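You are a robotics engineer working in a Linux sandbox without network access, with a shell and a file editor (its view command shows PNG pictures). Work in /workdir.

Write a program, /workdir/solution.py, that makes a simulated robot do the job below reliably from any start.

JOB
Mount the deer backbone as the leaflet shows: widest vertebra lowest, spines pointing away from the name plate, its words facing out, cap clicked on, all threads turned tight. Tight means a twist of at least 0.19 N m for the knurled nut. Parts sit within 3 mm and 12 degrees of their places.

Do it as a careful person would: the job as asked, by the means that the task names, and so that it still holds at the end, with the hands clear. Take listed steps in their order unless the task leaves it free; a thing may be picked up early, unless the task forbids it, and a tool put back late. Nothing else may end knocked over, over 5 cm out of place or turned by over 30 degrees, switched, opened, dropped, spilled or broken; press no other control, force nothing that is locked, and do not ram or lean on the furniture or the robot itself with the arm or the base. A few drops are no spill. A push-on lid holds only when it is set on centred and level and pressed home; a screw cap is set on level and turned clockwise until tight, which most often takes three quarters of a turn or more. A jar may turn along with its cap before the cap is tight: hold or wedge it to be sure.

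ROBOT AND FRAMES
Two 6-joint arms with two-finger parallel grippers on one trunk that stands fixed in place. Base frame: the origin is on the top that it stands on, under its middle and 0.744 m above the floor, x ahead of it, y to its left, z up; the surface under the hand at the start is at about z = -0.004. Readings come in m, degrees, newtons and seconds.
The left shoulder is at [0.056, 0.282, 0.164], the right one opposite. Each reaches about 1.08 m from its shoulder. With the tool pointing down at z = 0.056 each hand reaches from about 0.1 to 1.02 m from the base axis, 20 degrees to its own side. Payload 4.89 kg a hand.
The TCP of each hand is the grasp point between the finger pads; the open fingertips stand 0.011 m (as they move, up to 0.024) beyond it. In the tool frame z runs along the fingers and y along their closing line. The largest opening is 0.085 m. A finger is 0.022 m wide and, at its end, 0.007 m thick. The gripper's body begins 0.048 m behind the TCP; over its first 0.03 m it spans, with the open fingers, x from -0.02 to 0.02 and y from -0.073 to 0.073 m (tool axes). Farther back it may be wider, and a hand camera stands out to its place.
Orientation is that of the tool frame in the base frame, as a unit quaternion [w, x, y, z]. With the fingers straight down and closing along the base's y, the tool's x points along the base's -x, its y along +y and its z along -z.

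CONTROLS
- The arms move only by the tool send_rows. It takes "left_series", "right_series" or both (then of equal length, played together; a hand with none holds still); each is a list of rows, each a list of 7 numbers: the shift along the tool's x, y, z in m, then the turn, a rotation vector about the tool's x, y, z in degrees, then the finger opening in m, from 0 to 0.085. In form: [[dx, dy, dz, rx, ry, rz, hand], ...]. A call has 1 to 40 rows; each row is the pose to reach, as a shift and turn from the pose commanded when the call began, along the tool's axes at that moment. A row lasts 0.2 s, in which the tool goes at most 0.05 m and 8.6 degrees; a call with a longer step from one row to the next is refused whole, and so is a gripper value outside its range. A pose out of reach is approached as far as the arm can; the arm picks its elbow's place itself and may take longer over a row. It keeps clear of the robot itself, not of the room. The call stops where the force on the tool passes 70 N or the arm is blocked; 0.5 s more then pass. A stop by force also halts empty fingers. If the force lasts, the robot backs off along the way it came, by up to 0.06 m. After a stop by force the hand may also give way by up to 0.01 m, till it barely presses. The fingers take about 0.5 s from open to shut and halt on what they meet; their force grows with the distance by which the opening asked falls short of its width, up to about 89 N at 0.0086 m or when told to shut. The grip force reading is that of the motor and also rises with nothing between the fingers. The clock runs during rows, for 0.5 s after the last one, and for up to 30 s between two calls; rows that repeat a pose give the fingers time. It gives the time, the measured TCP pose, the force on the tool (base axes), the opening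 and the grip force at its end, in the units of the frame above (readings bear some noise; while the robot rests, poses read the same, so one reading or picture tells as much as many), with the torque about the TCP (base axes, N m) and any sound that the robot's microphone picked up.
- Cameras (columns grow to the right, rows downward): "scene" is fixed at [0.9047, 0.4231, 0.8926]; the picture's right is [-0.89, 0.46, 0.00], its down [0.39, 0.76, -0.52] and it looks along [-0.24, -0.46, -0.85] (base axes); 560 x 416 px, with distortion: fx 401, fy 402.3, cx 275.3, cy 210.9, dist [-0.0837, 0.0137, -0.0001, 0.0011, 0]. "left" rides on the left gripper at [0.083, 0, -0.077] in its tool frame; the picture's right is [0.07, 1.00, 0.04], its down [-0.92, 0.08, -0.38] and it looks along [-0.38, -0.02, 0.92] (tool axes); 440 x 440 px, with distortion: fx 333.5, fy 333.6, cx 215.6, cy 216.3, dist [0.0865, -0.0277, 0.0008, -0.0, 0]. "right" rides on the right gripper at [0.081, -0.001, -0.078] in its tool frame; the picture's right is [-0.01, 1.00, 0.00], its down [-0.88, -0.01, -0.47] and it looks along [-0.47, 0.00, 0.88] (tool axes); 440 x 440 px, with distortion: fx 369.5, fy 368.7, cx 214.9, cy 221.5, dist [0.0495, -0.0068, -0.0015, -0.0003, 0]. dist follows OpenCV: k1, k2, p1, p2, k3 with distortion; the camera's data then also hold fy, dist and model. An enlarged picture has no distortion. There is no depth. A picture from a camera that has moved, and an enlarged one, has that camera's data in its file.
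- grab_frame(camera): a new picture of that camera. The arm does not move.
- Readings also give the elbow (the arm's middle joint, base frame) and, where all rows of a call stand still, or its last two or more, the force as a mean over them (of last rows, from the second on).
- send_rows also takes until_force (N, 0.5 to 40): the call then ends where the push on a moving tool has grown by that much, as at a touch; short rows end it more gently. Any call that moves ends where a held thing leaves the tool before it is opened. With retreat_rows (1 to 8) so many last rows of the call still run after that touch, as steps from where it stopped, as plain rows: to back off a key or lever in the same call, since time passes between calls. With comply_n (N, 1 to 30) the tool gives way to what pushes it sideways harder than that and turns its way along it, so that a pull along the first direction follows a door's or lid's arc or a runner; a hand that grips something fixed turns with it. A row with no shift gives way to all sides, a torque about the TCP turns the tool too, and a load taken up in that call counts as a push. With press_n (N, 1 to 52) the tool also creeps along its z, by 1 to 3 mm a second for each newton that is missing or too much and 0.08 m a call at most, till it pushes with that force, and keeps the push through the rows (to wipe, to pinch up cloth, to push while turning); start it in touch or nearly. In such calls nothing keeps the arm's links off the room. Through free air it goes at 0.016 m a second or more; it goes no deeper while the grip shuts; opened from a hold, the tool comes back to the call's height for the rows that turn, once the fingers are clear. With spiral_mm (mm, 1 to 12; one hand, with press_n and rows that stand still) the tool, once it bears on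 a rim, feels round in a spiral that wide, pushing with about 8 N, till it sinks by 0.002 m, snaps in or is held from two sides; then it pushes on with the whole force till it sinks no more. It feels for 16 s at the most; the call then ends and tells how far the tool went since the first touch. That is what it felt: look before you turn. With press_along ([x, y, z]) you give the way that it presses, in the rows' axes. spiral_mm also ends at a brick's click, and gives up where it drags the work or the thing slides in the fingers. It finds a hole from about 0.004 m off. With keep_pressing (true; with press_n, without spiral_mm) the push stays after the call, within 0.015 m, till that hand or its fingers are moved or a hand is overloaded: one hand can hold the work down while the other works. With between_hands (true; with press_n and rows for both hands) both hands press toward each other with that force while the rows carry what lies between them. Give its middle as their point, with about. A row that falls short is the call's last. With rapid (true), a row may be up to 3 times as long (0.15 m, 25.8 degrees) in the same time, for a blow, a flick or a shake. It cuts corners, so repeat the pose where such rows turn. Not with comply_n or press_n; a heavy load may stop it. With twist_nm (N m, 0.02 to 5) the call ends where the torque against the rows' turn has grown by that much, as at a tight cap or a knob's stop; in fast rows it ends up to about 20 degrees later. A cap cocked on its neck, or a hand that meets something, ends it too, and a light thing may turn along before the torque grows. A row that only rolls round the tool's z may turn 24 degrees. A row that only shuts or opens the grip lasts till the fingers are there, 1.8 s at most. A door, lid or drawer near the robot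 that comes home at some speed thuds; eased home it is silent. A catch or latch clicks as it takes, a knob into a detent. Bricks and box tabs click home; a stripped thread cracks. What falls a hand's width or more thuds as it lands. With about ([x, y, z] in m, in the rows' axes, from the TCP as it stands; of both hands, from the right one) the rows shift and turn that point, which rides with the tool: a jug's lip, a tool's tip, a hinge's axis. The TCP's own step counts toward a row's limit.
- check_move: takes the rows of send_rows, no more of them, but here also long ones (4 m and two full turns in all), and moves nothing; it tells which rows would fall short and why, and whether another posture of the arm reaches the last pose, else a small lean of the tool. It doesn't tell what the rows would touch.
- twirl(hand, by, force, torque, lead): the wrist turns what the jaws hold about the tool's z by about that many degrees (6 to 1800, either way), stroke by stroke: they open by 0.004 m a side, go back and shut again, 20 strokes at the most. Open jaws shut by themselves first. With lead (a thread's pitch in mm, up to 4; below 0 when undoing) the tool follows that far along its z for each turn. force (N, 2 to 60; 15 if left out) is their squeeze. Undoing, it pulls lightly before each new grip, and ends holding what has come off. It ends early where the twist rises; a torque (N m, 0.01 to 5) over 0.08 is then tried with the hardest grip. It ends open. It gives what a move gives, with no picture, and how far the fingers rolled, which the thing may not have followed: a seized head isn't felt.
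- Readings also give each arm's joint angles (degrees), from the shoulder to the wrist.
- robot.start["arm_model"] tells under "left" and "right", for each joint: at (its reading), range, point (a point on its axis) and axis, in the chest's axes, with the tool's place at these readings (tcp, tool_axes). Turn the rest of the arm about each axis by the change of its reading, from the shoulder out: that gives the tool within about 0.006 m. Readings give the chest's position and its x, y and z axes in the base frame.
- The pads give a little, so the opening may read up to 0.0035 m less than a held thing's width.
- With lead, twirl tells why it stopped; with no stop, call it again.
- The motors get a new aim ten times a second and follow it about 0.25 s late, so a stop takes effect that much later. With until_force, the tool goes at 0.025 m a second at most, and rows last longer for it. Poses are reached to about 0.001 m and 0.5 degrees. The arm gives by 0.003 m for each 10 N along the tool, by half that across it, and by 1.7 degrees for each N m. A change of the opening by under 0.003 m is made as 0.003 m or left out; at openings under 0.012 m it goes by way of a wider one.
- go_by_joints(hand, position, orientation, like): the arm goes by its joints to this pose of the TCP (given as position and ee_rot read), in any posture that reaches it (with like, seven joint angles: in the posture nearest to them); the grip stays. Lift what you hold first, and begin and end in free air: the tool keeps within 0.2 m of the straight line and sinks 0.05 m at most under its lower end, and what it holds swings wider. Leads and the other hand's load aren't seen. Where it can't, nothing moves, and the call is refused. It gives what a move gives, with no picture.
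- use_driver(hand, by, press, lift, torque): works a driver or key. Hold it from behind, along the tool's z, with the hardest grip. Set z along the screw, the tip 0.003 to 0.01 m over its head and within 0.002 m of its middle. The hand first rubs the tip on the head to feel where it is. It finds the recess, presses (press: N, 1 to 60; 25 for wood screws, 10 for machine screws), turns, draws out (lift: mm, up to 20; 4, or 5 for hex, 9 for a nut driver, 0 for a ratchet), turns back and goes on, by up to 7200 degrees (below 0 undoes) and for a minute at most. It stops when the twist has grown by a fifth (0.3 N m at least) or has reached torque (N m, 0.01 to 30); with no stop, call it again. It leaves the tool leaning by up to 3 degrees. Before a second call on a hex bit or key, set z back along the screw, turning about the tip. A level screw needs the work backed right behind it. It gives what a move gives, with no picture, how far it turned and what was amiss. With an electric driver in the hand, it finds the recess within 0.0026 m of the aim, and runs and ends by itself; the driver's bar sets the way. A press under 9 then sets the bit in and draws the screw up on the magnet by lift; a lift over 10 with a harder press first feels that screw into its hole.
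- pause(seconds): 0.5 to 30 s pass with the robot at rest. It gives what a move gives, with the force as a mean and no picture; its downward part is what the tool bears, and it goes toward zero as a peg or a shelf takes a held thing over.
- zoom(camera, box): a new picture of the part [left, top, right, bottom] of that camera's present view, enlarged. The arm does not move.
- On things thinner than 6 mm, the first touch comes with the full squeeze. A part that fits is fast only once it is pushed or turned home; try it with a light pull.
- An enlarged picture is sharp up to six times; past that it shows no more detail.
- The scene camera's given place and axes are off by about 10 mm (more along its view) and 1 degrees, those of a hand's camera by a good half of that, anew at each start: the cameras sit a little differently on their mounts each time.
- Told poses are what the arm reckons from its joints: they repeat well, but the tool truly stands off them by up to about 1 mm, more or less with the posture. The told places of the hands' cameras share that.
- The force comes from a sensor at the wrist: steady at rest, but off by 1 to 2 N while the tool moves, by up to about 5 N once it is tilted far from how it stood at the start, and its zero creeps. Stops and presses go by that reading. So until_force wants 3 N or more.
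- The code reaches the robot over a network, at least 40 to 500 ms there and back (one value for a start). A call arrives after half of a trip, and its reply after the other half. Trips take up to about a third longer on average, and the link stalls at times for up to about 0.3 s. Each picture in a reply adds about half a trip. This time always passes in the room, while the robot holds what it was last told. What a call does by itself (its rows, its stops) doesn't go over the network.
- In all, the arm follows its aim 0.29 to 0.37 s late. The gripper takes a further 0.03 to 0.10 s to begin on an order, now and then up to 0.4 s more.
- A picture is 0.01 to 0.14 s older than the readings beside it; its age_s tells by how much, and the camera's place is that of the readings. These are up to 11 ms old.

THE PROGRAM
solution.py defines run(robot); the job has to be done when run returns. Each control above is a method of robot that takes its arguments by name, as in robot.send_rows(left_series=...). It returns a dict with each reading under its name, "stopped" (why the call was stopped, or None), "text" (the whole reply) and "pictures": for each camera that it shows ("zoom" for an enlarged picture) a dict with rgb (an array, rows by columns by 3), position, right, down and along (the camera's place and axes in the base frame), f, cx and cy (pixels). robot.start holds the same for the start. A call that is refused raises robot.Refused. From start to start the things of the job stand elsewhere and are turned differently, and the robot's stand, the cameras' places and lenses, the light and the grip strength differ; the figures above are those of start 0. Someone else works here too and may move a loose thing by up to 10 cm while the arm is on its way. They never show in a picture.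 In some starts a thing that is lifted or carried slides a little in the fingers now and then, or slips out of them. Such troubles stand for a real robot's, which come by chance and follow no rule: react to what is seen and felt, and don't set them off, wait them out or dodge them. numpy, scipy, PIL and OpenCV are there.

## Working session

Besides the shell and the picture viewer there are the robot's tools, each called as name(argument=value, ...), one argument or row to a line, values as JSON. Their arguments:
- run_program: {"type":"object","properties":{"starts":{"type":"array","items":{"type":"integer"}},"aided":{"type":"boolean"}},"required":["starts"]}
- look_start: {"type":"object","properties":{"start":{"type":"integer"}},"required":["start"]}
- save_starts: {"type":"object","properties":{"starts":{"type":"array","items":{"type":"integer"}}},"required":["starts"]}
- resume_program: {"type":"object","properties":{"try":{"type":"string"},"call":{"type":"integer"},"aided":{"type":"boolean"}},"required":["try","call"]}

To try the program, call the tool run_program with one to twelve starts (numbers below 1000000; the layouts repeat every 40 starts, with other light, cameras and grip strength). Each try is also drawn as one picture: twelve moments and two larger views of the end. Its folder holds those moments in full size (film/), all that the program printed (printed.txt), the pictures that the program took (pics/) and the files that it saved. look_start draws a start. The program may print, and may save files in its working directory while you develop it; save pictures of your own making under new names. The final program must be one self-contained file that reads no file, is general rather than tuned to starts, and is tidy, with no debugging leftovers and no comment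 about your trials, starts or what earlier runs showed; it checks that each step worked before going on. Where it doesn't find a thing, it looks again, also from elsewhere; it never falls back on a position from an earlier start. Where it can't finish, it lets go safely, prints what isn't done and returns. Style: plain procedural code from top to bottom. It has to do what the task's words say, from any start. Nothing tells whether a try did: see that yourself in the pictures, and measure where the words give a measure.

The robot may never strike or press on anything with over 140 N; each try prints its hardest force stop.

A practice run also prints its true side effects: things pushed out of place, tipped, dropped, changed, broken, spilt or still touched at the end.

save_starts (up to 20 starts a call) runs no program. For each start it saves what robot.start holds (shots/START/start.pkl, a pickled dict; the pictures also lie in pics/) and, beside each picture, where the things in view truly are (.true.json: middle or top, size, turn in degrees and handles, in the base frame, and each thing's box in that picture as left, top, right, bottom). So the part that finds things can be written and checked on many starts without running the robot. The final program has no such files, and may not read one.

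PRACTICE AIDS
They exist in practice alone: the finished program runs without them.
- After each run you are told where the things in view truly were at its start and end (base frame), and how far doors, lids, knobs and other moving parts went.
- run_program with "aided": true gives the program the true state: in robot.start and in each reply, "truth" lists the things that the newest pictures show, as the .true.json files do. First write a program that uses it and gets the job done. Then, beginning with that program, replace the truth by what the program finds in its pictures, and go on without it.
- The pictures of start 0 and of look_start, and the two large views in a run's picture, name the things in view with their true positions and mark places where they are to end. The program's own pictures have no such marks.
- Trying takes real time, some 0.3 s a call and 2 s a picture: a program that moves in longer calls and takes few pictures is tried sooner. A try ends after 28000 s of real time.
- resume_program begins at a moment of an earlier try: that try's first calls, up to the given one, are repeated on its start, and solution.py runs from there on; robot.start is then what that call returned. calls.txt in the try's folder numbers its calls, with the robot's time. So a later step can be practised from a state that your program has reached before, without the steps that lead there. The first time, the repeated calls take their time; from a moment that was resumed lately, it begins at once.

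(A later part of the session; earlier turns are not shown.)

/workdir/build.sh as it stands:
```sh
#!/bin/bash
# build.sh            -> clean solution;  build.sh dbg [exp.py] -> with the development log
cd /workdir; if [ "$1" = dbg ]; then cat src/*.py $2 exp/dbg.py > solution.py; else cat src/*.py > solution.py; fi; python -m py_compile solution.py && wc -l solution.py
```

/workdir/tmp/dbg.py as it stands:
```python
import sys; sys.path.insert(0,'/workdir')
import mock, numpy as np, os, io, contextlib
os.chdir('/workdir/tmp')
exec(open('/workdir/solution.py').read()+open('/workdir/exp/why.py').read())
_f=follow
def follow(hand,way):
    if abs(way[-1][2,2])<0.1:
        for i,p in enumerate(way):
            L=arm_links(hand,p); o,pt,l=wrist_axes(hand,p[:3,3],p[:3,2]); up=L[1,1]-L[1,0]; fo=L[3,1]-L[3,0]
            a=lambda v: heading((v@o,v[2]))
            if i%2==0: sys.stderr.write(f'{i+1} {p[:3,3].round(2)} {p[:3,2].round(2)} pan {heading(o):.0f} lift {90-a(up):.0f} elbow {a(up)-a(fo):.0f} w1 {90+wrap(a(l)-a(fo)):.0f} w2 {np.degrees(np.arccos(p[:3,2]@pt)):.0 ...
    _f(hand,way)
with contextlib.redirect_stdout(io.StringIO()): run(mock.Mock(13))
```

```bash
cd /workdir && cat src/i_leaflet.py && cat src/h_plan.py && cat exp/dbg.py
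```

```text
# ---------------------------------------------------------------- the leaflet, which may stand in an arm's way

def leaflet_path(goal):
    start = things['leaflet']['pose']
    swing, count = wrap(heading(goal[:3, 0]) - heading(start[:3, 0])), 2 + int(apart(start, goal)[0] / 0.025)
    return [upright(start[:3, 3] * (1 - s) + goal[:3, 3] * s, heading(start[:3, 0]) + swing * s) for s in np.linspace(0, 1, count)]


def leaflet_room(pose, cloud):
    """How far the leaflet, with the foot plate behind it, keeps from the board and from everything else."""
    corners = rectangle(0.42, 0.193, 0, 0.0965)
    foot = carry(pose, np.vstack([line(a, b, 0.02) for a, b in zip(corners, np.roll(corners, 1, 0))]))
    rim = carry(pose, line([-0.21, 0.15, 0.263], [0.21, 0.15, 0.263], 0.02))
    return min(beyond_board(foot).min(), cloud_distance(balls(np.vstack([foot, rim]), 0.0), cloud))


def leaflet_grips(path):
    """Ways to take the leaflet along the path by its top edge: hand, grasp, the tool's poses and the room taken."""
    rest = obstacles('leaflet')
    scenes = [np.vstack([rest, cloud_of(things['leaflet'], pose)]) for pose in path]
    holds = sorted(itertools.product((0, 0.06, -0.06, 0.12, -0.12, 0.18, -0.18), (0, 20, 40, -20)),
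                   key=lambda hold: abs(hold[0]) + abs(hold[1]) / 400)
    for room, (x, tilt), hand, azimuth in itertools.product((0.012, 0.004), holds, HANDS, (0, 180)):
        grasp = shift(x, 0.15, 0.263) @ turn(EX, -30) @ hand_down((0, 0, 0), azimuth, tilt) @ shift(z=0.004)
        poses = [pose @ grasp for pose in path] + [pose @ grasp @ shift(z=-0.05) for pose in (path[0], path[-1])]
        if all(clearance(hand, pose, 0.04, scene) > room for pose, scene in zip(poses, scenes + [scenes[0], scenes[-1]])):
            if any(waiting_places(OTHER[hand], poses, np.vstack(scenes), 0.04)):
                yield hand, grasp, poses, np.vstack(scenes)


def measure_leaflet():
    """Look at the leaflet's two lower corners."""
    leaflet, views = things['leaflet'], []
    for x in (-0.15, 0.15):
        point, front = carry(leaflet['pose'], [x, 0.03, 0.05]), heading(-leaflet['pose'][:3, 1])
        for hand in sorted(HANDS, key=lambda hand: hand not in state['stand_z']):
            state['gap'][hand] = WIDE_OPEN
            view = look(hand, point, None, 0.55, (15, 30, 42), front + np.arange(-80, 81, 20))
            if view:
                views.append(view)
                break
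    pose = find_leaflet(views, leaflet['pose']) if views else None
    if pose is None:
        raise Trouble('the leaflet is not where it was')
    leaflet['pose'] = pose


def move_leaflet(goal):
    """Slide the leaflet to the goal by its top edge."""
    leaflet = things['leaflet']
    path = leaflet_path(goal)
    for hand, grasp, poses, sweep in leaflet_grips(path):
        state['gap'][hand] = 0.04
        if go(hand, path[0] @ grasp @ shift(z=-0.05), poses, sweep):
            break
    else:
        raise Trouble('there is no free way to the leaflet')
    try:
        if slide(hand, path[0] @ grasp, 0.005, until_force=4)['stopped']:
            raise Trouble('the fingers met something on their way to the leaflet')
        set_gap(hand, 0.0)
        way = [state['aim'][hand]] + [shift(z=3 * MM) @ pose @ grasp for pose in path] + [path[-1] @ grasp]
        play(hand, [pose for a, b in itertools.pairwise(way) for pose in between(hand, a, b, 0.013)])
        pose = tool(hand) @ inverse(grasp)
        leaflet['pose'] = upright([*pose[:2, 3], goal[2, 3]], heading(pose[:3, 0]))
    finally:
        set_gap(hand, 0.04)
        slide(hand, state['aim'][hand] @ shift(z=-0.05), 0.02)
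        measure_leaflet()


def leaflet_refuge(plan):
    """A place behind the board where the leaflet is out of this plan's way and hinders the rest least; else None."""
    leaflet, board, cloud = things['leaflet'], things['board']['pose'], obstacles('leaflet')
    later = [mounting_plan(part, part['pose'], {}) for part in placed() if part['name'] in PARTS and not part['mounted']]
    yaw = heading(leaflet['home'][:3, 0])
    yaws = yaw, yaw + wrap(2 * (heading(board[:3, 0]) - yaw)) / 2
    least, options = min(0.01, leaflet_room(leaflet['pose'], cloud) - 2 * MM), []
    for x, y, yaw in itertools.product(np.arange(-0.2, 0.29, 0.04), (-0.06, -0.04, -0.02, 0, 0.02), yaws):
        pose = upright(carry(upright(leaflet['home'][:3, 3], yaws[1]), [x, y, 0]), yaw)
        if (leaflet_room(pose, cloud) > 0.012 and not hinders(pose, plan['hand'], plan['poses'])
                and all(leaflet_room(step, cloud) > least for step in leaflet_path(pose))):
            nearby = [pose @ shift(*offset) for offset in ring(0.015, 0, 4)]
            hindrance = [np.mean([hinders(near, each['hand'], each['poses']) for near in nearby]) for each in [plan] + later if each]
            if hindrance[0] < 0.3:
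                options.append((3 * hindrance[0] + sum(hindrance) + apart(pose, leaflet['pose'])[0], pose))
    for _, pose in sorted(options, key=lambda option: option[0])[:8]:
        if any(leaflet_grips(leaflet_path(pose))):
            return pose
    return None


# ---------------------------------------------------------------- choosing a hand and a grasp

def grasps(part):
    """The ways to hold a part, cheapest first. Each gives the tool's pose in the part's frame.

    A grasp is 'final' if the part can be mounted in it; the others only serve to set it down in a better place.
    """
    kind, (width, depth, height) = part['kind'], size(part)
    all_round = range(0, 360, 15)
    # Where the pads touch, the width there, azimuths, tilts, final tilts, and how far the fingertips go past in mm.
    families = {
        'bone': [(shift(*middle(part)), depth, (0, 180), (0, 25, -25, 45, -45), (0,), (height / 2 / MM - 3, 6)),
                 (shift(z=height - 2.5 * MM), 0.027 * state['scale'], (60, 90, 120, 240, 270, 300),
                  (0, 20, -20, 40, -40), (), (4, 1))],
        'disc': [(shift(z=height / 2), width, all_round, (0, 20, -20), (0,), (6, 3.5, 1.2))],
        'nut': [(shift(z=0.63 * height), width, all_round, (0, 18, -18, 36, -36, 50, -50), (0,), (5.5, 3.5, 2))],
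        'cap': [(shift(z=0.45 * height), width, range(0, 360, 30), (-90, -70, -55, -110, 90, 70, 110),
                 (-90, -70, -55), (5.5, 3.5, 2)),
                (shift(z=height / 2) @ turn(EX, -90), height, (0, 180), (0,), (), (5.5, 3.5))],
        'plate': [(shift(z=0.75 * height), width, (-90, 90), (-25, -32, -18, -40, 0, 15, -10, 25, 55), (-25, -32, -18, -40, 55), (7, 2))],
    }[kind]
    options = []
    for touch, span, azimuths, tilts, finals, bites in families:
        for azimuth, tilt, bite, aside, slack in itertools.product(azimuths, tilts, bites, (0, 4, -4, 7, -7), (13, 7)):
            pose = touch @ hand_down((0, 0, 0), azimuth, tilt) @ shift(aside * MM, 0, bite * MM - fingertip(span))
            cost = 0.3 * tilts.index(tilt) + 0.8 * bites.index(bite) + 0.25 * abs(aside) + 3 * (kind == 'bone' and abs(aside) > 5) + (slack < 10) + 2 * (not finals)
            options.append({'pose': pose, 'width': span, 'gap': span + slack * MM, 'cost': cost,
                            'final': tilt in finals and (kind != 'plate' or azimuth * tilt > 0)})
    return sorted(options, key=lambda grasp: grasp['cost'])


def floor_room(part, pose, grasp, margin=2.5 * MM):
    """How far the fingertips stay above the board or the table while they close on the part at this pose."""
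    points = cloud_of(part, pose)[:, :3]
    error = (points[:, 2] - ground(points, -MM)).min()
    tips = [line([-0.011, y, fingertip(gap)], [0.011, y, fingertip(gap)], 0.004)
            for gap in (grasp['gap'], grasp['width']) for side in (-1, 1) for y in side * (gap / 2 + np.array([0, 0.0075]))]
    tips = carry(pose @ grasp['pose'], np.vstack(tips))
    return (tips[:, 2] - ground(tips, margin)).min() - (error if abs(error) < 3.5 * MM else 0)


def above(pose, height):
    """A tool pose raised between its own fingers: upward, but not along the line on which they close."""
    return shift(*height * unit(EZ - pose[2, 1] * pose[:3, 1])) @ pose


def strain(hand, poses, gap, cloud):
    """How awkward these poses are for the arm; infinite where one is not possible. The leaflet could be moved."""
    room = min(clearance(hand, pose, gap, cloud) for pose in poses)
    roll = abs(wrist_roll(hand, poses[0]))
    if room < 1.5 * MM or roll > ROLL_LIMIT - 9:
        return np.inf
    if not any(waiting_places(OTHER[hand], poses, cloud_of(things['leaflet'], things['leaflet']['pose']), 0.045)):
        return np.inf
    reach = np.linalg.norm(poses[0][:2, 3] - state['shoulder'][hand][:2])
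    return (max(0, 5 - room / MM) / 2 + (roll / 160) ** 2 / 2 + 6 * max(0, reach - 0.65) + 0.3 * (hand not in state['stand_z'])
            + 3 * hinders(things['leaflet']['pose'], hand, poses))


def hinders(leaflet_pose, hand, poses):
    cloud = cloud_of(things['leaflet'], leaflet_pose)
    return any(-1 < clearance(hand, pose, 0.06, cloud) < 1.5 * MM for pose in poses)


def entry(part):
    """Where a part first meets the rod or the slot, in the stand's frame."""
    return shift(*state['scale'] * np.array([0, SLOT_Y, SLOT_TOP] if part['kind'] == 'plate' else [0, 0, ROD_TOP]))


def way_down(part, grasp_pose):
    """How far the hand can take a part down from its entry: to its seat, or till the rod nears the palm."""
    way = entry(part)[2, 3] - seat(part)[2, 3]
    if part['name'] not in STACK:
        return way
    overhang = max(0, fingertip(size(part)[1]) - grasp_pose[2, 3] + 1.5 * MM)
    return min(way - overhang - (NUT_THREAD + MM) * (part['kind'] == 'nut'), 0.043 + grasp_pose[2, 3])


def spying(part, pose):
    """From the tool's pose at the entry, a pose from which its camera sees both the part and its goal."""
    aside = {'plate': 0.0, 'cap': 0.0}.get(part['kind'], -0.028) * pose[:3, 0] * [1, 1, 0]
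    aside -= {'bone': 0.018, 'plate': 0.005}.get(part['kind'], 0) * things['stand']['pose'][:3, 1]
    return shift(*(aside + (0.022 if part['kind'] == 'plate' else 0.014) * EZ)) @ pose


def mounting_poses(part, grasp_pose, spin):
    pose = things['stand']['pose'] @ entry(part) @ turn(EZ, spin) @ grasp_pose
    return [shift(z=-way_down(part, grasp_pose)) @ pose, spying(part, pose)]


def picking_poses(pose, grasp):
    return [pose @ grasp['pose'], above(pose @ grasp['pose'], 0.06)]


def picking_cost(hand, part, pose, grasp, cloud):
    poses = picking_poses(pose, grasp)
    if lean(-poses[0][:3, 2]) > 65 or abs(poses[0][2, 1]) > 0.4 or floor_room(part, pose, grasp) < 1.4 * MM:
        return np.inf
    failures = sum(hand == earlier and apart(tried, grasp['pose'])[1] < 20 for earlier, tried in part['failed'])
    return grasp['cost'] + 1.5 * failures + strain(hand, poses, grasp['gap'], np.vstack([cloud, cloud_of(part, pose)]))


def mounting_plan(part, pose, endings):
    """The best way to take the part from this pose straight to the stand; None if there is none."""
    cloud, best = obstacles(part['name'], *part['movable']), None
    at_stand = obstacles(*PARTS, *part['movable'], 'stand') if part['name'] in STACK else cloud
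    for (number, grasp), hand in itertools.product(enumerate(grasps(part)), HANDS):
        limit = best['cost'] if best else 30
        cost = picking_cost(hand, part, pose, grasp, cloud) if grasp['final'] and grasp['cost'] < limit else np.inf
        if cost >= limit:
            continue
        if (number, hand) not in endings:
            endings[number, hand] = min((strain(hand, mounting_poses(part, grasp['pose'], spin), grasp['gap'], at_stand), spin)
                                        for spin in range(0, 360 if part['kind'] in ROUND else 1, 20))
        ending, spin = endings[number, hand]
        if cost + ending < limit:
            best = {'cost': cost + ending, 'hand': hand, 'grasp': grasp, 'spin': spin,
                    'poses': picking_poses(pose, grasp) + mounting_poses(part, grasp['pose'], spin)}
    return best


def free_rests(part, near):
    """Poses in which the part could lie on the board, in the roomiest places near a point."""
    board, cloud = things['board'], obstacles(part['name'])
    places = carry(board['pose'], [[x, y, 0] for x in np.arange(-0.32, 0.33, 0.04) for y in (-0.08, -0.04, 0, 0.04, 0.08)])
    room = (cdist(places[:, :2], cloud[:, :2]) - cloud[:, 3] - 0.3 * np.minimum(cloud[:, 2], 0.25)).min(1)
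    order = np.argsort(0.15 * np.linalg.norm(places - near, axis=1) - np.minimum(room, 0.1))
    rest = turn(EX, RESTS[part['kind']][0][0]) @ shift(*-middle(part))
    rest, chosen = shift(z=-cloud_of(part, rest)[:, 2].min()) @ rest, []
    for place in places[order][room[order] > max(size(part)) / 2 + 0.012]:
        if len(chosen) < 4 and all(np.linalg.norm(place - other) > 0.1 for other in chosen):
            chosen.append(place)
    return [[upright(place, yaw) @ rest for yaw in range(0, 360, 30)] for place in chosen]


def moving_plan(part, endings):
    """A way to set the part down where it can be taken better; None if there is none."""
    cloud = obstacles(part['name'], *part['movable'])
    picks = ((picking_cost(hand, part, part['pose'], grasp, cloud), hand, grasp) for grasp in grasps(part) for hand in HANDS)
    picks = sorted(itertools.islice((pick for pick in picks if pick[0] < 30), 40), key=lambda pick: pick[0])
    for rests in free_rests(part, centre(part)) if picks else []:
        best = None
        for rest in rests:
            onward = mounting_plan(part, rest, endings)
            for cost, hand, grasp in picks if onward else []:
                limit = best['cost'] if best else 60
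                cost += 4 + onward['cost']
                cost += picking_cost(hand, part, rest, grasp, cloud) - grasp['cost'] if cost < limit else 0
                if cost < limit:
                    best = {'cost': cost, 'hand': hand, 'grasp': grasp, 'rest': rest,
                            'poses': picking_poses(part['pose'], grasp) + picking_poses(rest, grasp)}
        if best:
            return best
    return None


def make_plan(part):
    """The best way to deal with the part; None if there is none."""
    endings = {}
    plans = [mounting_plan(part, part['pose'], endings)]
    if not plans[0] or plans[0]['cost'] > 12:
        plans.append(moving_plan(part, endings))
    return min(filter(None, plans), key=lambda plan: plan['cost'], default=None)




# ---------------------------------------------------------------- development log
import pickle, time, traceback
np.set_printoptions(precision=2, suppress=True, linewidth=200)
DBG = {'views': [], 'lines': [], 't': 0.0, 'truth': None, 'depth': 0, 'stack': [], 'calls': 0, 'fits': []}


def say(*a):
    DBG['lines'].append(f"{DBG['t']:7.1f} c{DBG['calls']:<4d}" + '  ' * DBG['depth'] + ' '.join(map(str, a)))
    with open('log.txt', 'a') as f:
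        f.write(DBG['lines'][-1] + '\n')


def brief(x):
    if isinstance(x, np.ndarray) and x.shape == (4, 4):
        return f'<{x[0,3]*1000:.1f} {x[1,3]*1000:.1f} {x[2,3]*1000:.1f} y{heading(x[:3,0]):.1f} l{lean(x[:3,2]):.1f}>'
    if isinstance(x, dict):
        if 'rgb' in x: return f"view{x.get('n')}"
        if 'kind' in x: return x.get('name') or f"{x['kind']}{x['rank']}"
        return '{' + ' '.join(f'{k}={brief(v)}' for k, v in x.items() if k != 'poses') + '}'
    if isinstance(x, (list, tuple)): return '[' + ' '.join(brief(v) for v in x[:4]) + (' ..]' if len(x) > 4 else ']')
    if isinstance(x, (float, np.floating)): return f'{x:.4f}'
    if isinstance(x, np.ndarray): return str(x.round(4).tolist()) if x.size < 20 else f'array{x.shape}'
    return str(x)


_call = call
def call(name, **a):
    DBG['calls'] += 1
    r = _call(name, **a)
    if r.get('truth') and r.get('pictures'): DBG['truth'] = r['truth']
    DBG['t'] = r.get('t', DBG['t'])
    if name == 'send_rows':
        h = 'left' if 'left_series' in a else 'right'
        say('.', h[0], len(a[h + '_series']), {k: v for k, v in a.items() if 'series' not in k} or '', brief(tool(h)), f"g{state['gap'][h]*1000:.1f}/{opening(h)*1000:.1f}",
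            'G', r[h + '_grip_force'], 'F', r[h + '_wrist_force'], 'Q', r[h + '_ft_torque'][2], r.get('heard') or '', (r['stopped'] or '')[:70],
            {k: v for k, v in r.items() if not k.startswith(('left_', 'right_', 'chest', 'stopped')) and 'joints allow' not in k and k not in ('t', 'text', 'pictures', 'truth', 'heard')} or '')
    return r


_take = take
def take(*a, **k):
    v = _take(*a, **k)
    v['n'] = len(DBG['views'])
    keep = {key: v[key] for key in ('hand', 'f', 'told', 'centre', 'tool', 'gap', 'n')}
    keep.update(png=cv2.imencode('.png', v['rgb'])[1], tag='/'.join(DBG['stack'][-2:]), truth=DBG['truth'], t=DBG['t'], scale=state['scale'],
                correction=dict(state['correction']), board_z=state['board_z'], stand_z=dict(state['stand_z']),
                things={n: {**t, 'failed': list(t.get('failed', []))} for n, t in things.items()})
    DBG['views'].append(keep)
    return v


_fit = fit
def fit(thing, guess, views, doubt, reach=0.0, others=(), *a, **k):
    r = _fit(thing, guess, views, doubt, reach, others, *a, **k)
    if not {'recognise', 'find_leaflet'} & set(DBG['stack']):
        say('fit', brief(thing), [v['n'] for v in views], brief(guess), '->', brief(r[0]), r[1].round(2))
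        DBG['fits'].append(dict(thing={'kind': thing['kind'], 'rank': thing['rank']}, guess=guess, pose=r[0], support=r[1], views=[v['n'] for v in views], by=DBG['stack'][-1],
                                doubt=doubt, reach=reach, others=[({'kind': t['kind'], 'rank': t['rank']}, p) for t, p in others]))
    return r


_go = go
def go(hand, goal, *a):
    DBG['go'] = (hand, goal, *a)
    return _go(hand, goal, *a)


def traced(name):
    inner = globals()[name]
    def outer(*a, **k):
        say(name, *map(brief, a)); DBG['depth'] += 1; DBG['stack'].append(name); cpu = time.process_time()
        try:
            r = inner(*a, **k)
            say('=', name, brief(r), f'cpu {time.process_time() - cpu:.1f}')
            return r
        except Trouble as e:
            say('TROUBLE', e)
            if not hasattr(e, 'kept') and any(w in str(e) for w in ('free way', 'no hand', 'cannot get', 'no room')):
                e.kept = True
                pickle.dump((DBG.get('go'), {k: v for k, v in state.items() if k not in ('robot', 'lens')}, things), open(f"noway{DBG['calls']}.pkl", 'wb'))
            raise
        finally:
            DBG['depth'] -= 1; DBG['stack'].pop()
    globals()[name] = outer


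for _n in '''overview find_board find_leaflet search scan recognise calibrate survey refit_board make_plan moving_plan measure_leaflet move_leaflet leaflet_refuge look_closely
    measure_hold pick_up set_down set_aside measure_stand measure_nut line_up insert check_seat try_mounting hover_over_rod bear_down tighten_nut click_cap press_on press_plate
    thread is_seated finish stand_back'''.split():
    if _n in globals(): traced(_n)

_run = run
def run(robot):
    open('log.txt', 'w').close()
    try:
        _run(robot)
    except Exception:
        print('\n'.join(l for l in traceback.format_exc().split('\n') if l.strip(' ~^') and 'outer' not in l and 'inner' not in l)[-700:])
    finally:
        fixed = {k: state[k] for k in ('shoulder', 'mount')}
        fixed['lens'] = {h: {k: (np.zeros_like(x) if k == 'rgb' else x) for k, x in p.items() if k in ('rgb', 'f', 'cx', 'cy', 'dist')} for h, p in state['lens'].items()}
        pickle.dump(dict({k: DBG[k] for k in ('views', 'fits')}, fixed=fixed, things=things), open('log.pkl', 'wb'))
        print('t', DBG['t'], 'calls', DBG['calls'], 'views', len(DBG['views']), 'cpu', round(time.process_time()))
```

```bash
cd /workdir && grep -n "move_leaflet <\|Trouble\|put_leaflet_back" tmp/s102/log.txt | tail -40
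```

```text
39:   62.6 c53    move_leaflet <388.6 -281.5 -4.0 y116.2 l0.0>
705:  752.2 c476   move_leaflet <453.9 -382.1 -4.0 y116.2 l0.0>
767:  826.3 c517 move_leaflet <374.6 -301.1 -4.0 y116.2 l0.0>
787:  861.8 c535 move_leaflet <358.6 -285.1 -4.0 y116.2 l0.0>
794:  869.7 c540 move_leaflet <358.6 -285.1 -4.0 y116.2 l0.0>
801:  877.5 c545 move_leaflet <358.6 -285.1 -4.0 y116.2 l0.0>
808:  885.4 c550 move_leaflet <358.6 -285.1 -4.0 y116.2 l0.0>
```

```bash
cd /workdir && ./build.sh dbg && cp -r src old/src7 && sed -n 700,812p tmp/s102/log.txt | grep -v " \. [lr] " | cut -c1-170
```

```text
2117 solution.py
  752.2 c476 try_mounting name plate
  752.2 c476   make_plan name plate
  752.2 c476     = make_plan {cost=4.1173 hand=left grasp={pose=<0.0 -7.5 38.3 y-90.0 l155.0> width=0.0551 gap=0.0681 cost=0.8000 final=True} spin=0} cpu 1.1
  752.2 c476   leaflet_refuge {cost=4.1173 hand=left grasp={pose=<0.0 -7.5 38.3 y-90.0 l155.0> width=0.0551 gap=0.0681 cost=0.8000 final=True} spin=0}
  752.2 c476     = leaflet_refuge <453.9 -382.1 -4.0 y116.2 l0.0> cpu 1.5
  752.2 c476   move_leaflet <453.9 -382.1 -4.0 y116.2 l0.0>
  771.8 c484     measure_leaflet
  781.4 c489       = measure_leaflet None cpu 5.8
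  781.4 c489     = move_leaflet None cpu 6.4
  781.4 c489   = try_mounting None cpu 8.9
  781.4 c489 try_mounting name plate
  781.4 c489   make_plan name plate
  781.4 c489     = make_plan {cost=1.1173 hand=left grasp={pose=<0.0 -7.5 38.3 y-90.0 l155.0> width=0.0551 gap=0.0681 cost=0.8000 final=True} spin=0} cpu 0.1
  781.4 c489   look_closely left name plate -160.3018
  788.1 c492     = look_closely view173 cpu 0.4
  788.1 c492   make_plan name plate
  788.1 c492     = make_plan {cost=1.1173 hand=left grasp={pose=<0.0 -7.5 38.3 y-90.0 l155.0> width=0.0551 gap=0.0681 cost=0.8000 final=True} spin=0} cpu 0.1
  788.1 c492   pick_up left name plate {pose=<0.0 -7.5 38.3 y-90.0 l155.0> width=0.0551 gap=0.0681 cost=0.8000 final=True} view173
  796.1 c497     measure_hold left name plate <9.4 -0.0 37.9 y-90.0 l155.0>
  796.1 c498       = measure_hold <9.4 -0.0 37.9 y-90.0 l155.0> cpu 0.0
  799.0 c500     = pick_up <9.4 -0.0 37.9 y-90.0 l155.0> cpu 0.4
  799.0 c500   insert left name plate {pose=<0.0 -7.5 38.3 y-90.0 l155.0> width=0.0551 gap=0.0681 cost=0.8000 final=True} <9.4 -0.0 37.9 y-90.0 l155.0> 0
  799.0 c500     line_up left name plate <9.4 -0.0 37.9 y-90.0 l155.0> 0
  804.0 c501       measure_hold left name plate <9.4 -0.0 37.9 y-90.0 l155.0>
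  804.0 c502         = measure_hold <9.4 -0.0 37.9 y-90.0 l155.0> cpu 0.0
  804.0 c502       measure_stand left [0.3183, -0.0774, 0.0325] 0.0500 [[name plate <315.5 -81.6 54.5 y-33.7 l0.0>]]
  804.0 c504         = measure_stand None cpu 0.0
  804.0 c504       = line_up [<314.1 -83.6 70.8 y-123.7 l155.0> <9.4 -0.0 37.9 y-90.0 l155.0>] cpu 0.7
  804.0 c504     thread left name plate {pose=<0.0 -7.5 38.3 y-90.0 l155.0> width=0.0551 gap=0.0681 cost=0.8000 final=True} <9.4 -0.0 37.9 y-90.0 l155.0> <314.1 -83.6 70.
  812.0 c508       measure_hold left name plate <9.4 -0.0 37.9 y-90.0 l155.0>
  812.0 c509         = measure_hold <9.4 0.0 37.9 y-90.0 l155.0> cpu 0.0
  813.3 c510       = thread True cpu 0.0
  814.5 c511     = insert None cpu 0.7
  814.5 c511   is_seated left name plate
  814.5 c512     = is_seated True cpu 0.0
  814.5 c512   = try_mounting None cpu 1.8
  814.5 c512 measure_leaflet
  826.3 c517   = measure_leaflet None cpu 0.7
  826.3 c517 move_leaflet <374.6 -301.1 -4.0 y116.2 l0.0>
  845.3 c525   measure_leaflet
  857.1 c531     = measure_leaflet None cpu 1.9
  857.1 c531   = move_leaflet None cpu 3.7
  857.1 c531 measure_leaflet
  861.8 c535   = measure_leaflet None cpu 0.4
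  861.8 c535 move_leaflet <358.6 -285.1 -4.0 y116.2 l0.0>
  864.4 c536   TROUBLE there is no free way to the leaflet
  864.4 c536 measure_leaflet
  869.7 c540   = measure_leaflet None cpu 0.4
  869.7 c540 move_leaflet <358.6 -285.1 -4.0 y116.2 l0.0>
  872.2 c541   TROUBLE there is no free way to the leaflet
  872.2 c541 measure_leaflet
  877.5 c545   = measure_leaflet None cpu 0.4
  877.5 c545 move_leaflet <358.6 -285.1 -4.0 y116.2 l0.0>
  880.1 c546   TROUBLE there is no free way to the leaflet
  880.1 c546 measure_leaflet
  885.4 c550   = measure_leaflet None cpu 0.4
  885.4 c550 move_leaflet <358.6 -285.1 -4.0 y116.2 l0.0>
  887.9 c551   TROUBLE there is no free way to the leaflet
  887.9 c551 stand_back
```

run_program(
  starts=[49,91,50,84],
  aided=true,
)

```text
start 49: the program ran to its end; ended at 1122 s after 594 calls; force stops 0; side effects: none; picture: runs/020_start49/film.png
truly, at the start (base frame, m): slate specimen stand middle [0.438, 0.088, 0.13], turned -122.0 degrees; loin vertebra middle [0.679, -0.147, 0.018], turned -176.0 degrees; cork disc middle [0.617, 0.27, 0.014], turned -82.0 degrees; loin vertebra middle [0.589, -0.314, 0.018], turned 21.0 degrees; cork disc middle [0.605, 0.331, 0.014], turned 95.0 degrees; loin vertebra middle [0.686, -0.348, 0.017], turned 101.0 degrees; cork disc middle [0.599, 0.394, 0.014], turned -78.0 degrees; loin vertebra middle [0.517, -0.087, 0.017], turned -61.0 degrees; cork disc middle [0.545, 0.263, 0.014], turned -100.0 degrees; loin vertebra middle [0.432, -0.244, 0.016], turned 8.0 degrees; cork disc middle [0.537, 0.322, 0.014], turned -91.0 degrees; loin vertebra middle [0.648, -0.008, 0.016], turned 45.0 degrees; name plate middle [0.611, 0.154, 0.019], turned -71.0 degrees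; knurled nut middle [0.679, 0.171, 0.004], turned -71.0 degrees; acorn cap middle [0.515, 0.446, 0.011], turned 18.0 degrees; backbone project board middle [0.53, 0.036, 0.003], turned 96.0 degrees
truly, at the end (base frame, m): slate specimen stand middle [0.439, 0.088, 0.13], turned -123.0 degrees; loin vertebra middle [0.451, 0.081, 0.05], turned -122.0 degrees; cork disc middle [0.439, 0.088, 0.135], turned -106.0 degrees; loin vertebra middle [0.452, 0.08, 0.085], turned -124.0 degrees; cork disc middle [0.439, 0.088, 0.168], turned 60.0 degrees; loin vertebra middle [0.452, 0.08, 0.119], turned -123.0 degrees; cork disc middle [0.439, 0.089, 0.199], turned -122.0 degrees; loin vertebra middle [0.452, 0.08, 0.152], turned -124.0 degrees; cork disc middle [0.44, 0.088, 0.067], turned -148.0 degrees; loin vertebra middle [0.453, 0.08, 0.183], turned -122.0 degrees; cork disc middle [0.439, 0.088, 0.102], turned -127.0 degrees; loin vertebra middle [0.453, 0.079, 0.214], turned -123.0 degrees; name plate middle [0.404, 0.111, 0.042], turned -123.0 degrees; knurled nut middle [0.439, 0.088, 0.234], turned 42.0 degrees; acorn cap middle [0.439, 0.088, 0.256], turned 179.0 degrees
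The backbone is mounted.
t 1121.5 calls 594 views 208 cpu 124

start 91: the program ran to its end; ended at 1087 s after 704 calls; force stops 0; side effects: none; picture: runs/020_start91/film.png
truly, at the start (base frame, m): slate specimen stand middle [0.548, -0.047, 0.123], turned 94.0 degrees; loin vertebra middle [0.521, -0.468, 0.014], turned 21.0 degrees; cork disc middle [0.653, 0.13, 0.014], turned -95.0 degrees; loin vertebra middle [0.435, -0.228, 0.018], turned 22.0 degrees; cork disc middle [0.654, 0.192, 0.014], turned -69.0 degrees; loin vertebra middle [0.536, -0.245, 0.017], turned -118.0 degrees; cork disc middle [0.657, 0.253, 0.014], turned -85.0 degrees; loin vertebra middle [0.642, -0.301, 0.017], turned 140.0 degrees; cork disc middle [0.589, 0.13, 0.014], turned -102.0 degrees; loin vertebra middle [0.476, -0.347, 0.016], turned -112.0 degrees; cork disc middle [0.595, 0.194, 0.014], turned 90.0 degrees; loin vertebra middle [0.676, -0.091, 0.016], turned -28.0 degrees; name plate middle [0.672, 0.05, 0.019], turned -84.0 degrees; knurled nut middle [0.516, 0.051, 0.011], turned 71.0 degrees; acorn cap middle [0.552, 0.306, 0.011], turned 136.0 degrees; backbone project board middle [0.546, -0.075, 0.004], turned 88.0 degrees
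truly, at the end (base frame, m): slate specimen stand middle [0.548, -0.046, 0.123], turned -74.0 degrees; loin vertebra middle [0.561, -0.043, 0.048], turned -74.0 degrees; cork disc middle [0.548, -0.046, 0.097], turned 81.0 degrees; loin vertebra middle [0.561, -0.041, 0.081], turned -69.0 degrees; cork disc middle [0.548, -0.046, 0.159], turned 91.0 degrees; loin vertebra middle [0.562, -0.042, 0.113], turned -74.0 degrees; cork disc middle [0.548, -0.046, 0.189], turned 67.0 degrees; loin vertebra middle [0.562, -0.042, 0.144], turned -74.0 degrees; cork disc middle [0.548, -0.046, 0.065], turned 63.0 degrees; loin vertebra middle [0.563, -0.042, 0.174], turned -75.0 degrees; cork disc middle [0.548, -0.046, 0.129], turned -98.0 degrees; loin vertebra middle [0.564, -0.042, 0.204], turned -75.0 degrees; name plate middle [0.51, -0.057, 0.041], turned -74.0 degrees; knurled nut middle [0.548, -0.046, 0.222], turned 177.0 degrees; acorn cap middle [0.548, -0.046, 0.243], turned 145.0 degrees
The backbone is mounted.
t 1086.9 calls 704 views 206 cpu 117

start 50: the program ran to its end; ended at 2563 s after 1522 calls; force stops 0; side effects: none; picture: runs/020_start50/film.png
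truly, at the start (base frame, m): slate specimen stand middle [0.566, -0.116, 0.128], turned 13.0 degrees; loin vertebra middle [0.607, -0.497, 0.019], turned 12.0 degrees; cork disc middle [0.602, 0.11, 0.015], turned 90.0 degrees; loin vertebra middle [0.676, -0.281, 0.018], turned -157.0 degrees; cork disc middle [0.593, 0.177, 0.015], turned -81.0 degrees; loin vertebra middle [0.514, -0.271, 0.018], turned 109.0 degrees; cork disc middle [0.584, 0.24, 0.015], turned -100.0 degrees; loin vertebra middle [0.414, -0.293, 0.017], turned 19.0 degrees; cork disc middle [0.532, 0.105, 0.015], turned -51.0 degrees; loin vertebra middle [0.665, -0.386, 0.017], turned -71.0 degrees; cork disc middle [0.527, 0.167, 0.015], turned 105.0 degrees; loin vertebra middle [0.672, -0.196, 0.016], turned 175.0 degrees; name plate middle [0.633, 0.02, 0.02], turned -71.0 degrees; knurled nut middle [0.41, -0.002, 0.011], turned -132.0 degrees; acorn cap middle [0.553, 0.193, 0.011], turned 88.0 degrees; backbone project board middle [0.527, -0.119, 0.004], turned 98.0 degrees
truly, at the end (base frame, m): slate specimen stand middle [0.573, -0.115, 0.128], turned 13.0 degrees; loin vertebra middle [0.569, -0.102, 0.05], turned 13.0 degrees; cork disc middle [0.572, -0.115, 0.101], turned 66.0 degrees; loin vertebra middle [0.57, -0.101, 0.084], turned 13.0 degrees; cork disc middle [0.573, -0.116, 0.165], turned -110.0 degrees; loin vertebra middle [0.569, -0.1, 0.117], turned 12.0 degrees; cork disc middle [0.573, -0.115, 0.196], turned -126.0 degrees; loin vertebra middle [0.569, -0.1, 0.149], turned 13.0 degrees; cork disc middle [0.572, -0.115, 0.067], turned -90.0 degrees; loin vertebra middle [0.569, -0.1, 0.181], turned 12.0 degrees; cork disc middle [0.572, -0.116, 0.133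], turned 80.0 degrees; loin vertebra middle [0.569, -0.099, 0.211], turned 13.0 degrees; name plate middle [0.633, 0.021, 0.02], turned -71.0 degrees; knurled nut middle [0.573, -0.115, 0.235], turned 89.0 degrees; acorn cap middle [0.553, 0.193, 0.011], turned 88.0 degrees
Trouble: stopped in row 9 (right hand): the held thing left the tool; the commanded pose is now the measured one
Trouble: the nut is not seen in its place
Trouble: not found: nut
Trouble: not found: nut
Trouble: not found: nut
Trouble: not found: nut
Trouble: not found: nut
Trouble: not found: nut
Trouble: not found: nut
Not done: the nut is not mounted; the cap is not mounted; the name plate is not mounted; the nut is not tight; the cap has not clicked
t 2562.5 calls 1522 views 996 cpu 838

start 84: the program ran to its end; ended at 913 s after 561 calls; force stops 0; side effects: none; picture: runs/020_start84/film.png
truly, at the start (base frame, m): slate specimen stand middle [0.47, -0.07, 0.123], turned 103.0 degrees; loin vertebra middle [0.54, -0.424, 0.014], turned 50.0 degrees; cork disc middle [0.576, 0.169, 0.01], turned 93.0 degrees; loin vertebra middle [0.618, -0.178, 0.014], turned 132.0 degrees; cork disc middle [0.573, 0.235, 0.01], turned 113.0 degrees; loin vertebra middle [0.367, -0.181, 0.013], turned 27.0 degrees; cork disc middle [0.57, 0.294, 0.01], turned 93.0 degrees; loin vertebra middle [0.648, -0.408, 0.009], turned 70.0 degrees; cork disc middle [0.506, 0.165, 0.01], turned 97.0 degrees; loin vertebra middle [0.448, -0.311, 0.012], turned 7.0 degrees; cork disc middle [0.505, 0.226, 0.01], turned -68.0 degrees; loin vertebra middle [0.613, 0.012, 0.012], turned 27.0 degrees; name plate middle [0.58, 0.073, 0.016], turned -87.0 degrees; knurled nut middle [0.431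, 0.13, 0.006], turned -163.0 degrees; acorn cap middle [0.511, 0.336, 0.007], turned -80.0 degrees; backbone project board middle [0.48, -0.052, 0.0], turned 93.0 degrees
truly, at the end (base frame, m): slate specimen stand middle [0.47, -0.07, 0.123], turned 103.0 degrees; loin vertebra middle [0.457, -0.073, 0.045], turned 103.0 degrees; cork disc middle [0.47, -0.069, 0.096], turned 79.0 degrees; loin vertebra middle [0.457, -0.074, 0.079], turned 105.0 degrees; cork disc middle [0.47, -0.07, 0.16], turned 75.0 degrees; loin vertebra middle [0.456, -0.073, 0.112], turned 101.0 degrees; cork disc middle [0.47, -0.07, 0.191], turned 53.0 degrees; loin vertebra middle [0.455, -0.073, 0.144], turned 103.0 degrees; cork disc middle [0.47, -0.07, 0.062], turned 80.0 degrees; loin vertebra middle [0.454, -0.074, 0.175], turned 103.0 degrees; cork disc middle [0.47, -0.07, 0.128], turned -105.0 degrees; loin vertebra middle [0.454, -0.073, 0.206], turned 104.0 degrees; name plate middle [0.511, -0.06, 0.037], turned 103.0 degrees; knurled nut middle [0.47, -0.07, 0.224], turned -29.0 degrees; acorn cap middle [0.47, -0.07, 0.247], turned 149.0 degrees
The backbone is mounted.
t 913.4 calls 561 views 192 cpu 105
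```

```bash
cd /workdir && grep -n "try_mounting nut\|TROUBLE\|tighten_nut" runs/020_start50/log.txt | head -20; grep -n "try_mounting nut\|TROUBLE\|tighten_nut\|try_mounting cap" runs/020_start91/log.txt | head -20; cat lg.sh tq.sh
```

```text
1030:  872.9 c493 try_mounting nut
1061:  895.9 c505       TROUBLE stopped in row 9 (right hand): the held thing left the tool; the commanded pose is now the measured one
1062:  895.9 c505     TROUBLE stopped in row 9 (right hand): the held thing left the tool; the commanded pose is now the measured one
1065:  898.9 c507   TROUBLE stopped in row 9 (right hand): the held thing left the tool; the commanded pose is now the measured one
1066:  898.9 c507 try_mounting nut
1193:  996.7 c569   TROUBLE the nut is not seen in its place
1194:  996.7 c569 try_mounting nut
1439: 1209.3 c704     TROUBLE not found: nut
1440: 1209.3 c704   TROUBLE not found: nut
1441: 1209.3 c704 try_mounting nut
1668: 1412.4 c830     TROUBLE not found: nut
1669: 1412.4 c830   TROUBLE not found: nut
1670: 1412.4 c830 try_mounting nut
1915: 1625.0 c965     TROUBLE not found: nut
1916: 1625.0 c965   TROUBLE not found: nut
1917: 1625.0 c965 try_mounting nut
2156: 1842.4 c1097    TROUBLE not found: nut
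2157: 1842.4 c1097  TROUBLE not found: nut
2158: 1842.4 c1097try_mounting nut
2393: 2053.6 c1227    TROUBLE not found: nut
852:  640.1 c410 try_mounting nut
912:  679.2 c434 tighten_nut 0.2700 0.3300
973:  788.1 c488   = tighten_nut None cpu 0.9
974:  788.1 c488 tighten_nut 0.2500 0.5000
1011:  817.7 c514   = tighten_nut None cpu 2.3
1012:  817.7 c514 tighten_nut 0.2300 0.2200
1060:  863.5 c551   = tighten_nut None cpu 2.4
1061:  863.5 c551 tighten_nut 0.2100 0.3300
1105:  904.0 c584   = tighten_nut None cpu 2.4
1106:  904.0 c584 tighten_nut 0.2000 0.1500
1146:  938.5 c611   = tighten_nut None cpu 2.2
1147:  938.5 c611 try_mounting cap
#!/bin/bash
# lg.sh RUN_START from_call to_call [grep -v pattern]
d=runs/${1%_*}_start${1#*_}; [ -d $d ] || d=$1
awk -v a=$2 -v b=$3 '{c=substr($2,2)+0} c>=a&&c<=b' $d/log.txt | grep -v "  recognise \| fit stand \[[0-9]*, [0-9]*, \|${4:-zzzz}" | sed "s/{.stops so far.*//; s/stopped in row \([0-9]*\) ([a-z]* hand): the force on the tool ch.*/STOP \1/; s/{pose=[^}]*}/{g}/; s/ cpu [0-9.]*$//; s/  */ /g; s/'until_force': /u/" | cut -c1-190
#!/bin/bash
# tq.sh RUN_START...: tightening and cap press traces
for r in "$@"; do d=runs/${r%_*}_start${r#*_}; echo "== $r"
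python - $d <<'P'
import re,sys
mode=None; out=''
for l in open(sys.argv[1]+'/log.txt'):
    if re.search(r'\d +tighten_nut',l): mode='spin'; out+='\n T:'; n=0
    if re.search(r'\d +click_cap',l): mode='cap0'; out+='\n C:'
    if re.search(r' bear_down',l) and '=' not in l and mode in('spin','cap0'):
        out+=f' strokes {n} G{g} ' if mode=='spin' else ''; mode={'spin':'t','cap0':'c'}[mode]; p0=p
    if '= tighten' in l or '= click_cap' in l: mode=None
    q=re.search(r' \. [lr] (\d+) (.*?)<([-\d.]+) ([-\d.]+) ([-\d.]+).* G ([\d.]+) F \[(.*?)\] Q ([-\d.]+) (\w*)',l)
    if q:
        p=[float(q[k]) for k in (3,4,5)]; F=eval(q[7]); g=q[6]
        if mode=='spin' and 'twist' in l: n+=1
        if mode=='t' and q[1]=='3' and p[2]<p0[2]+3: out+=f'{p[2]-p0[2]:.1f}/{F[2]:.0f}/{q[8]} '
        if mode=='c' and q[1]=='1' and (F[2]>50 or q[9] or 28<F[2]<33): out+=f'({p[0]-p0[0]:.1f},{p[1]-p0[1]:.1f},{p[2]-p0[2]:.1f})F{F[0]:.0f},{F[1]:.0f},{F[2]:.0f}{q[9]} '
print(out[1:])
P
done
```

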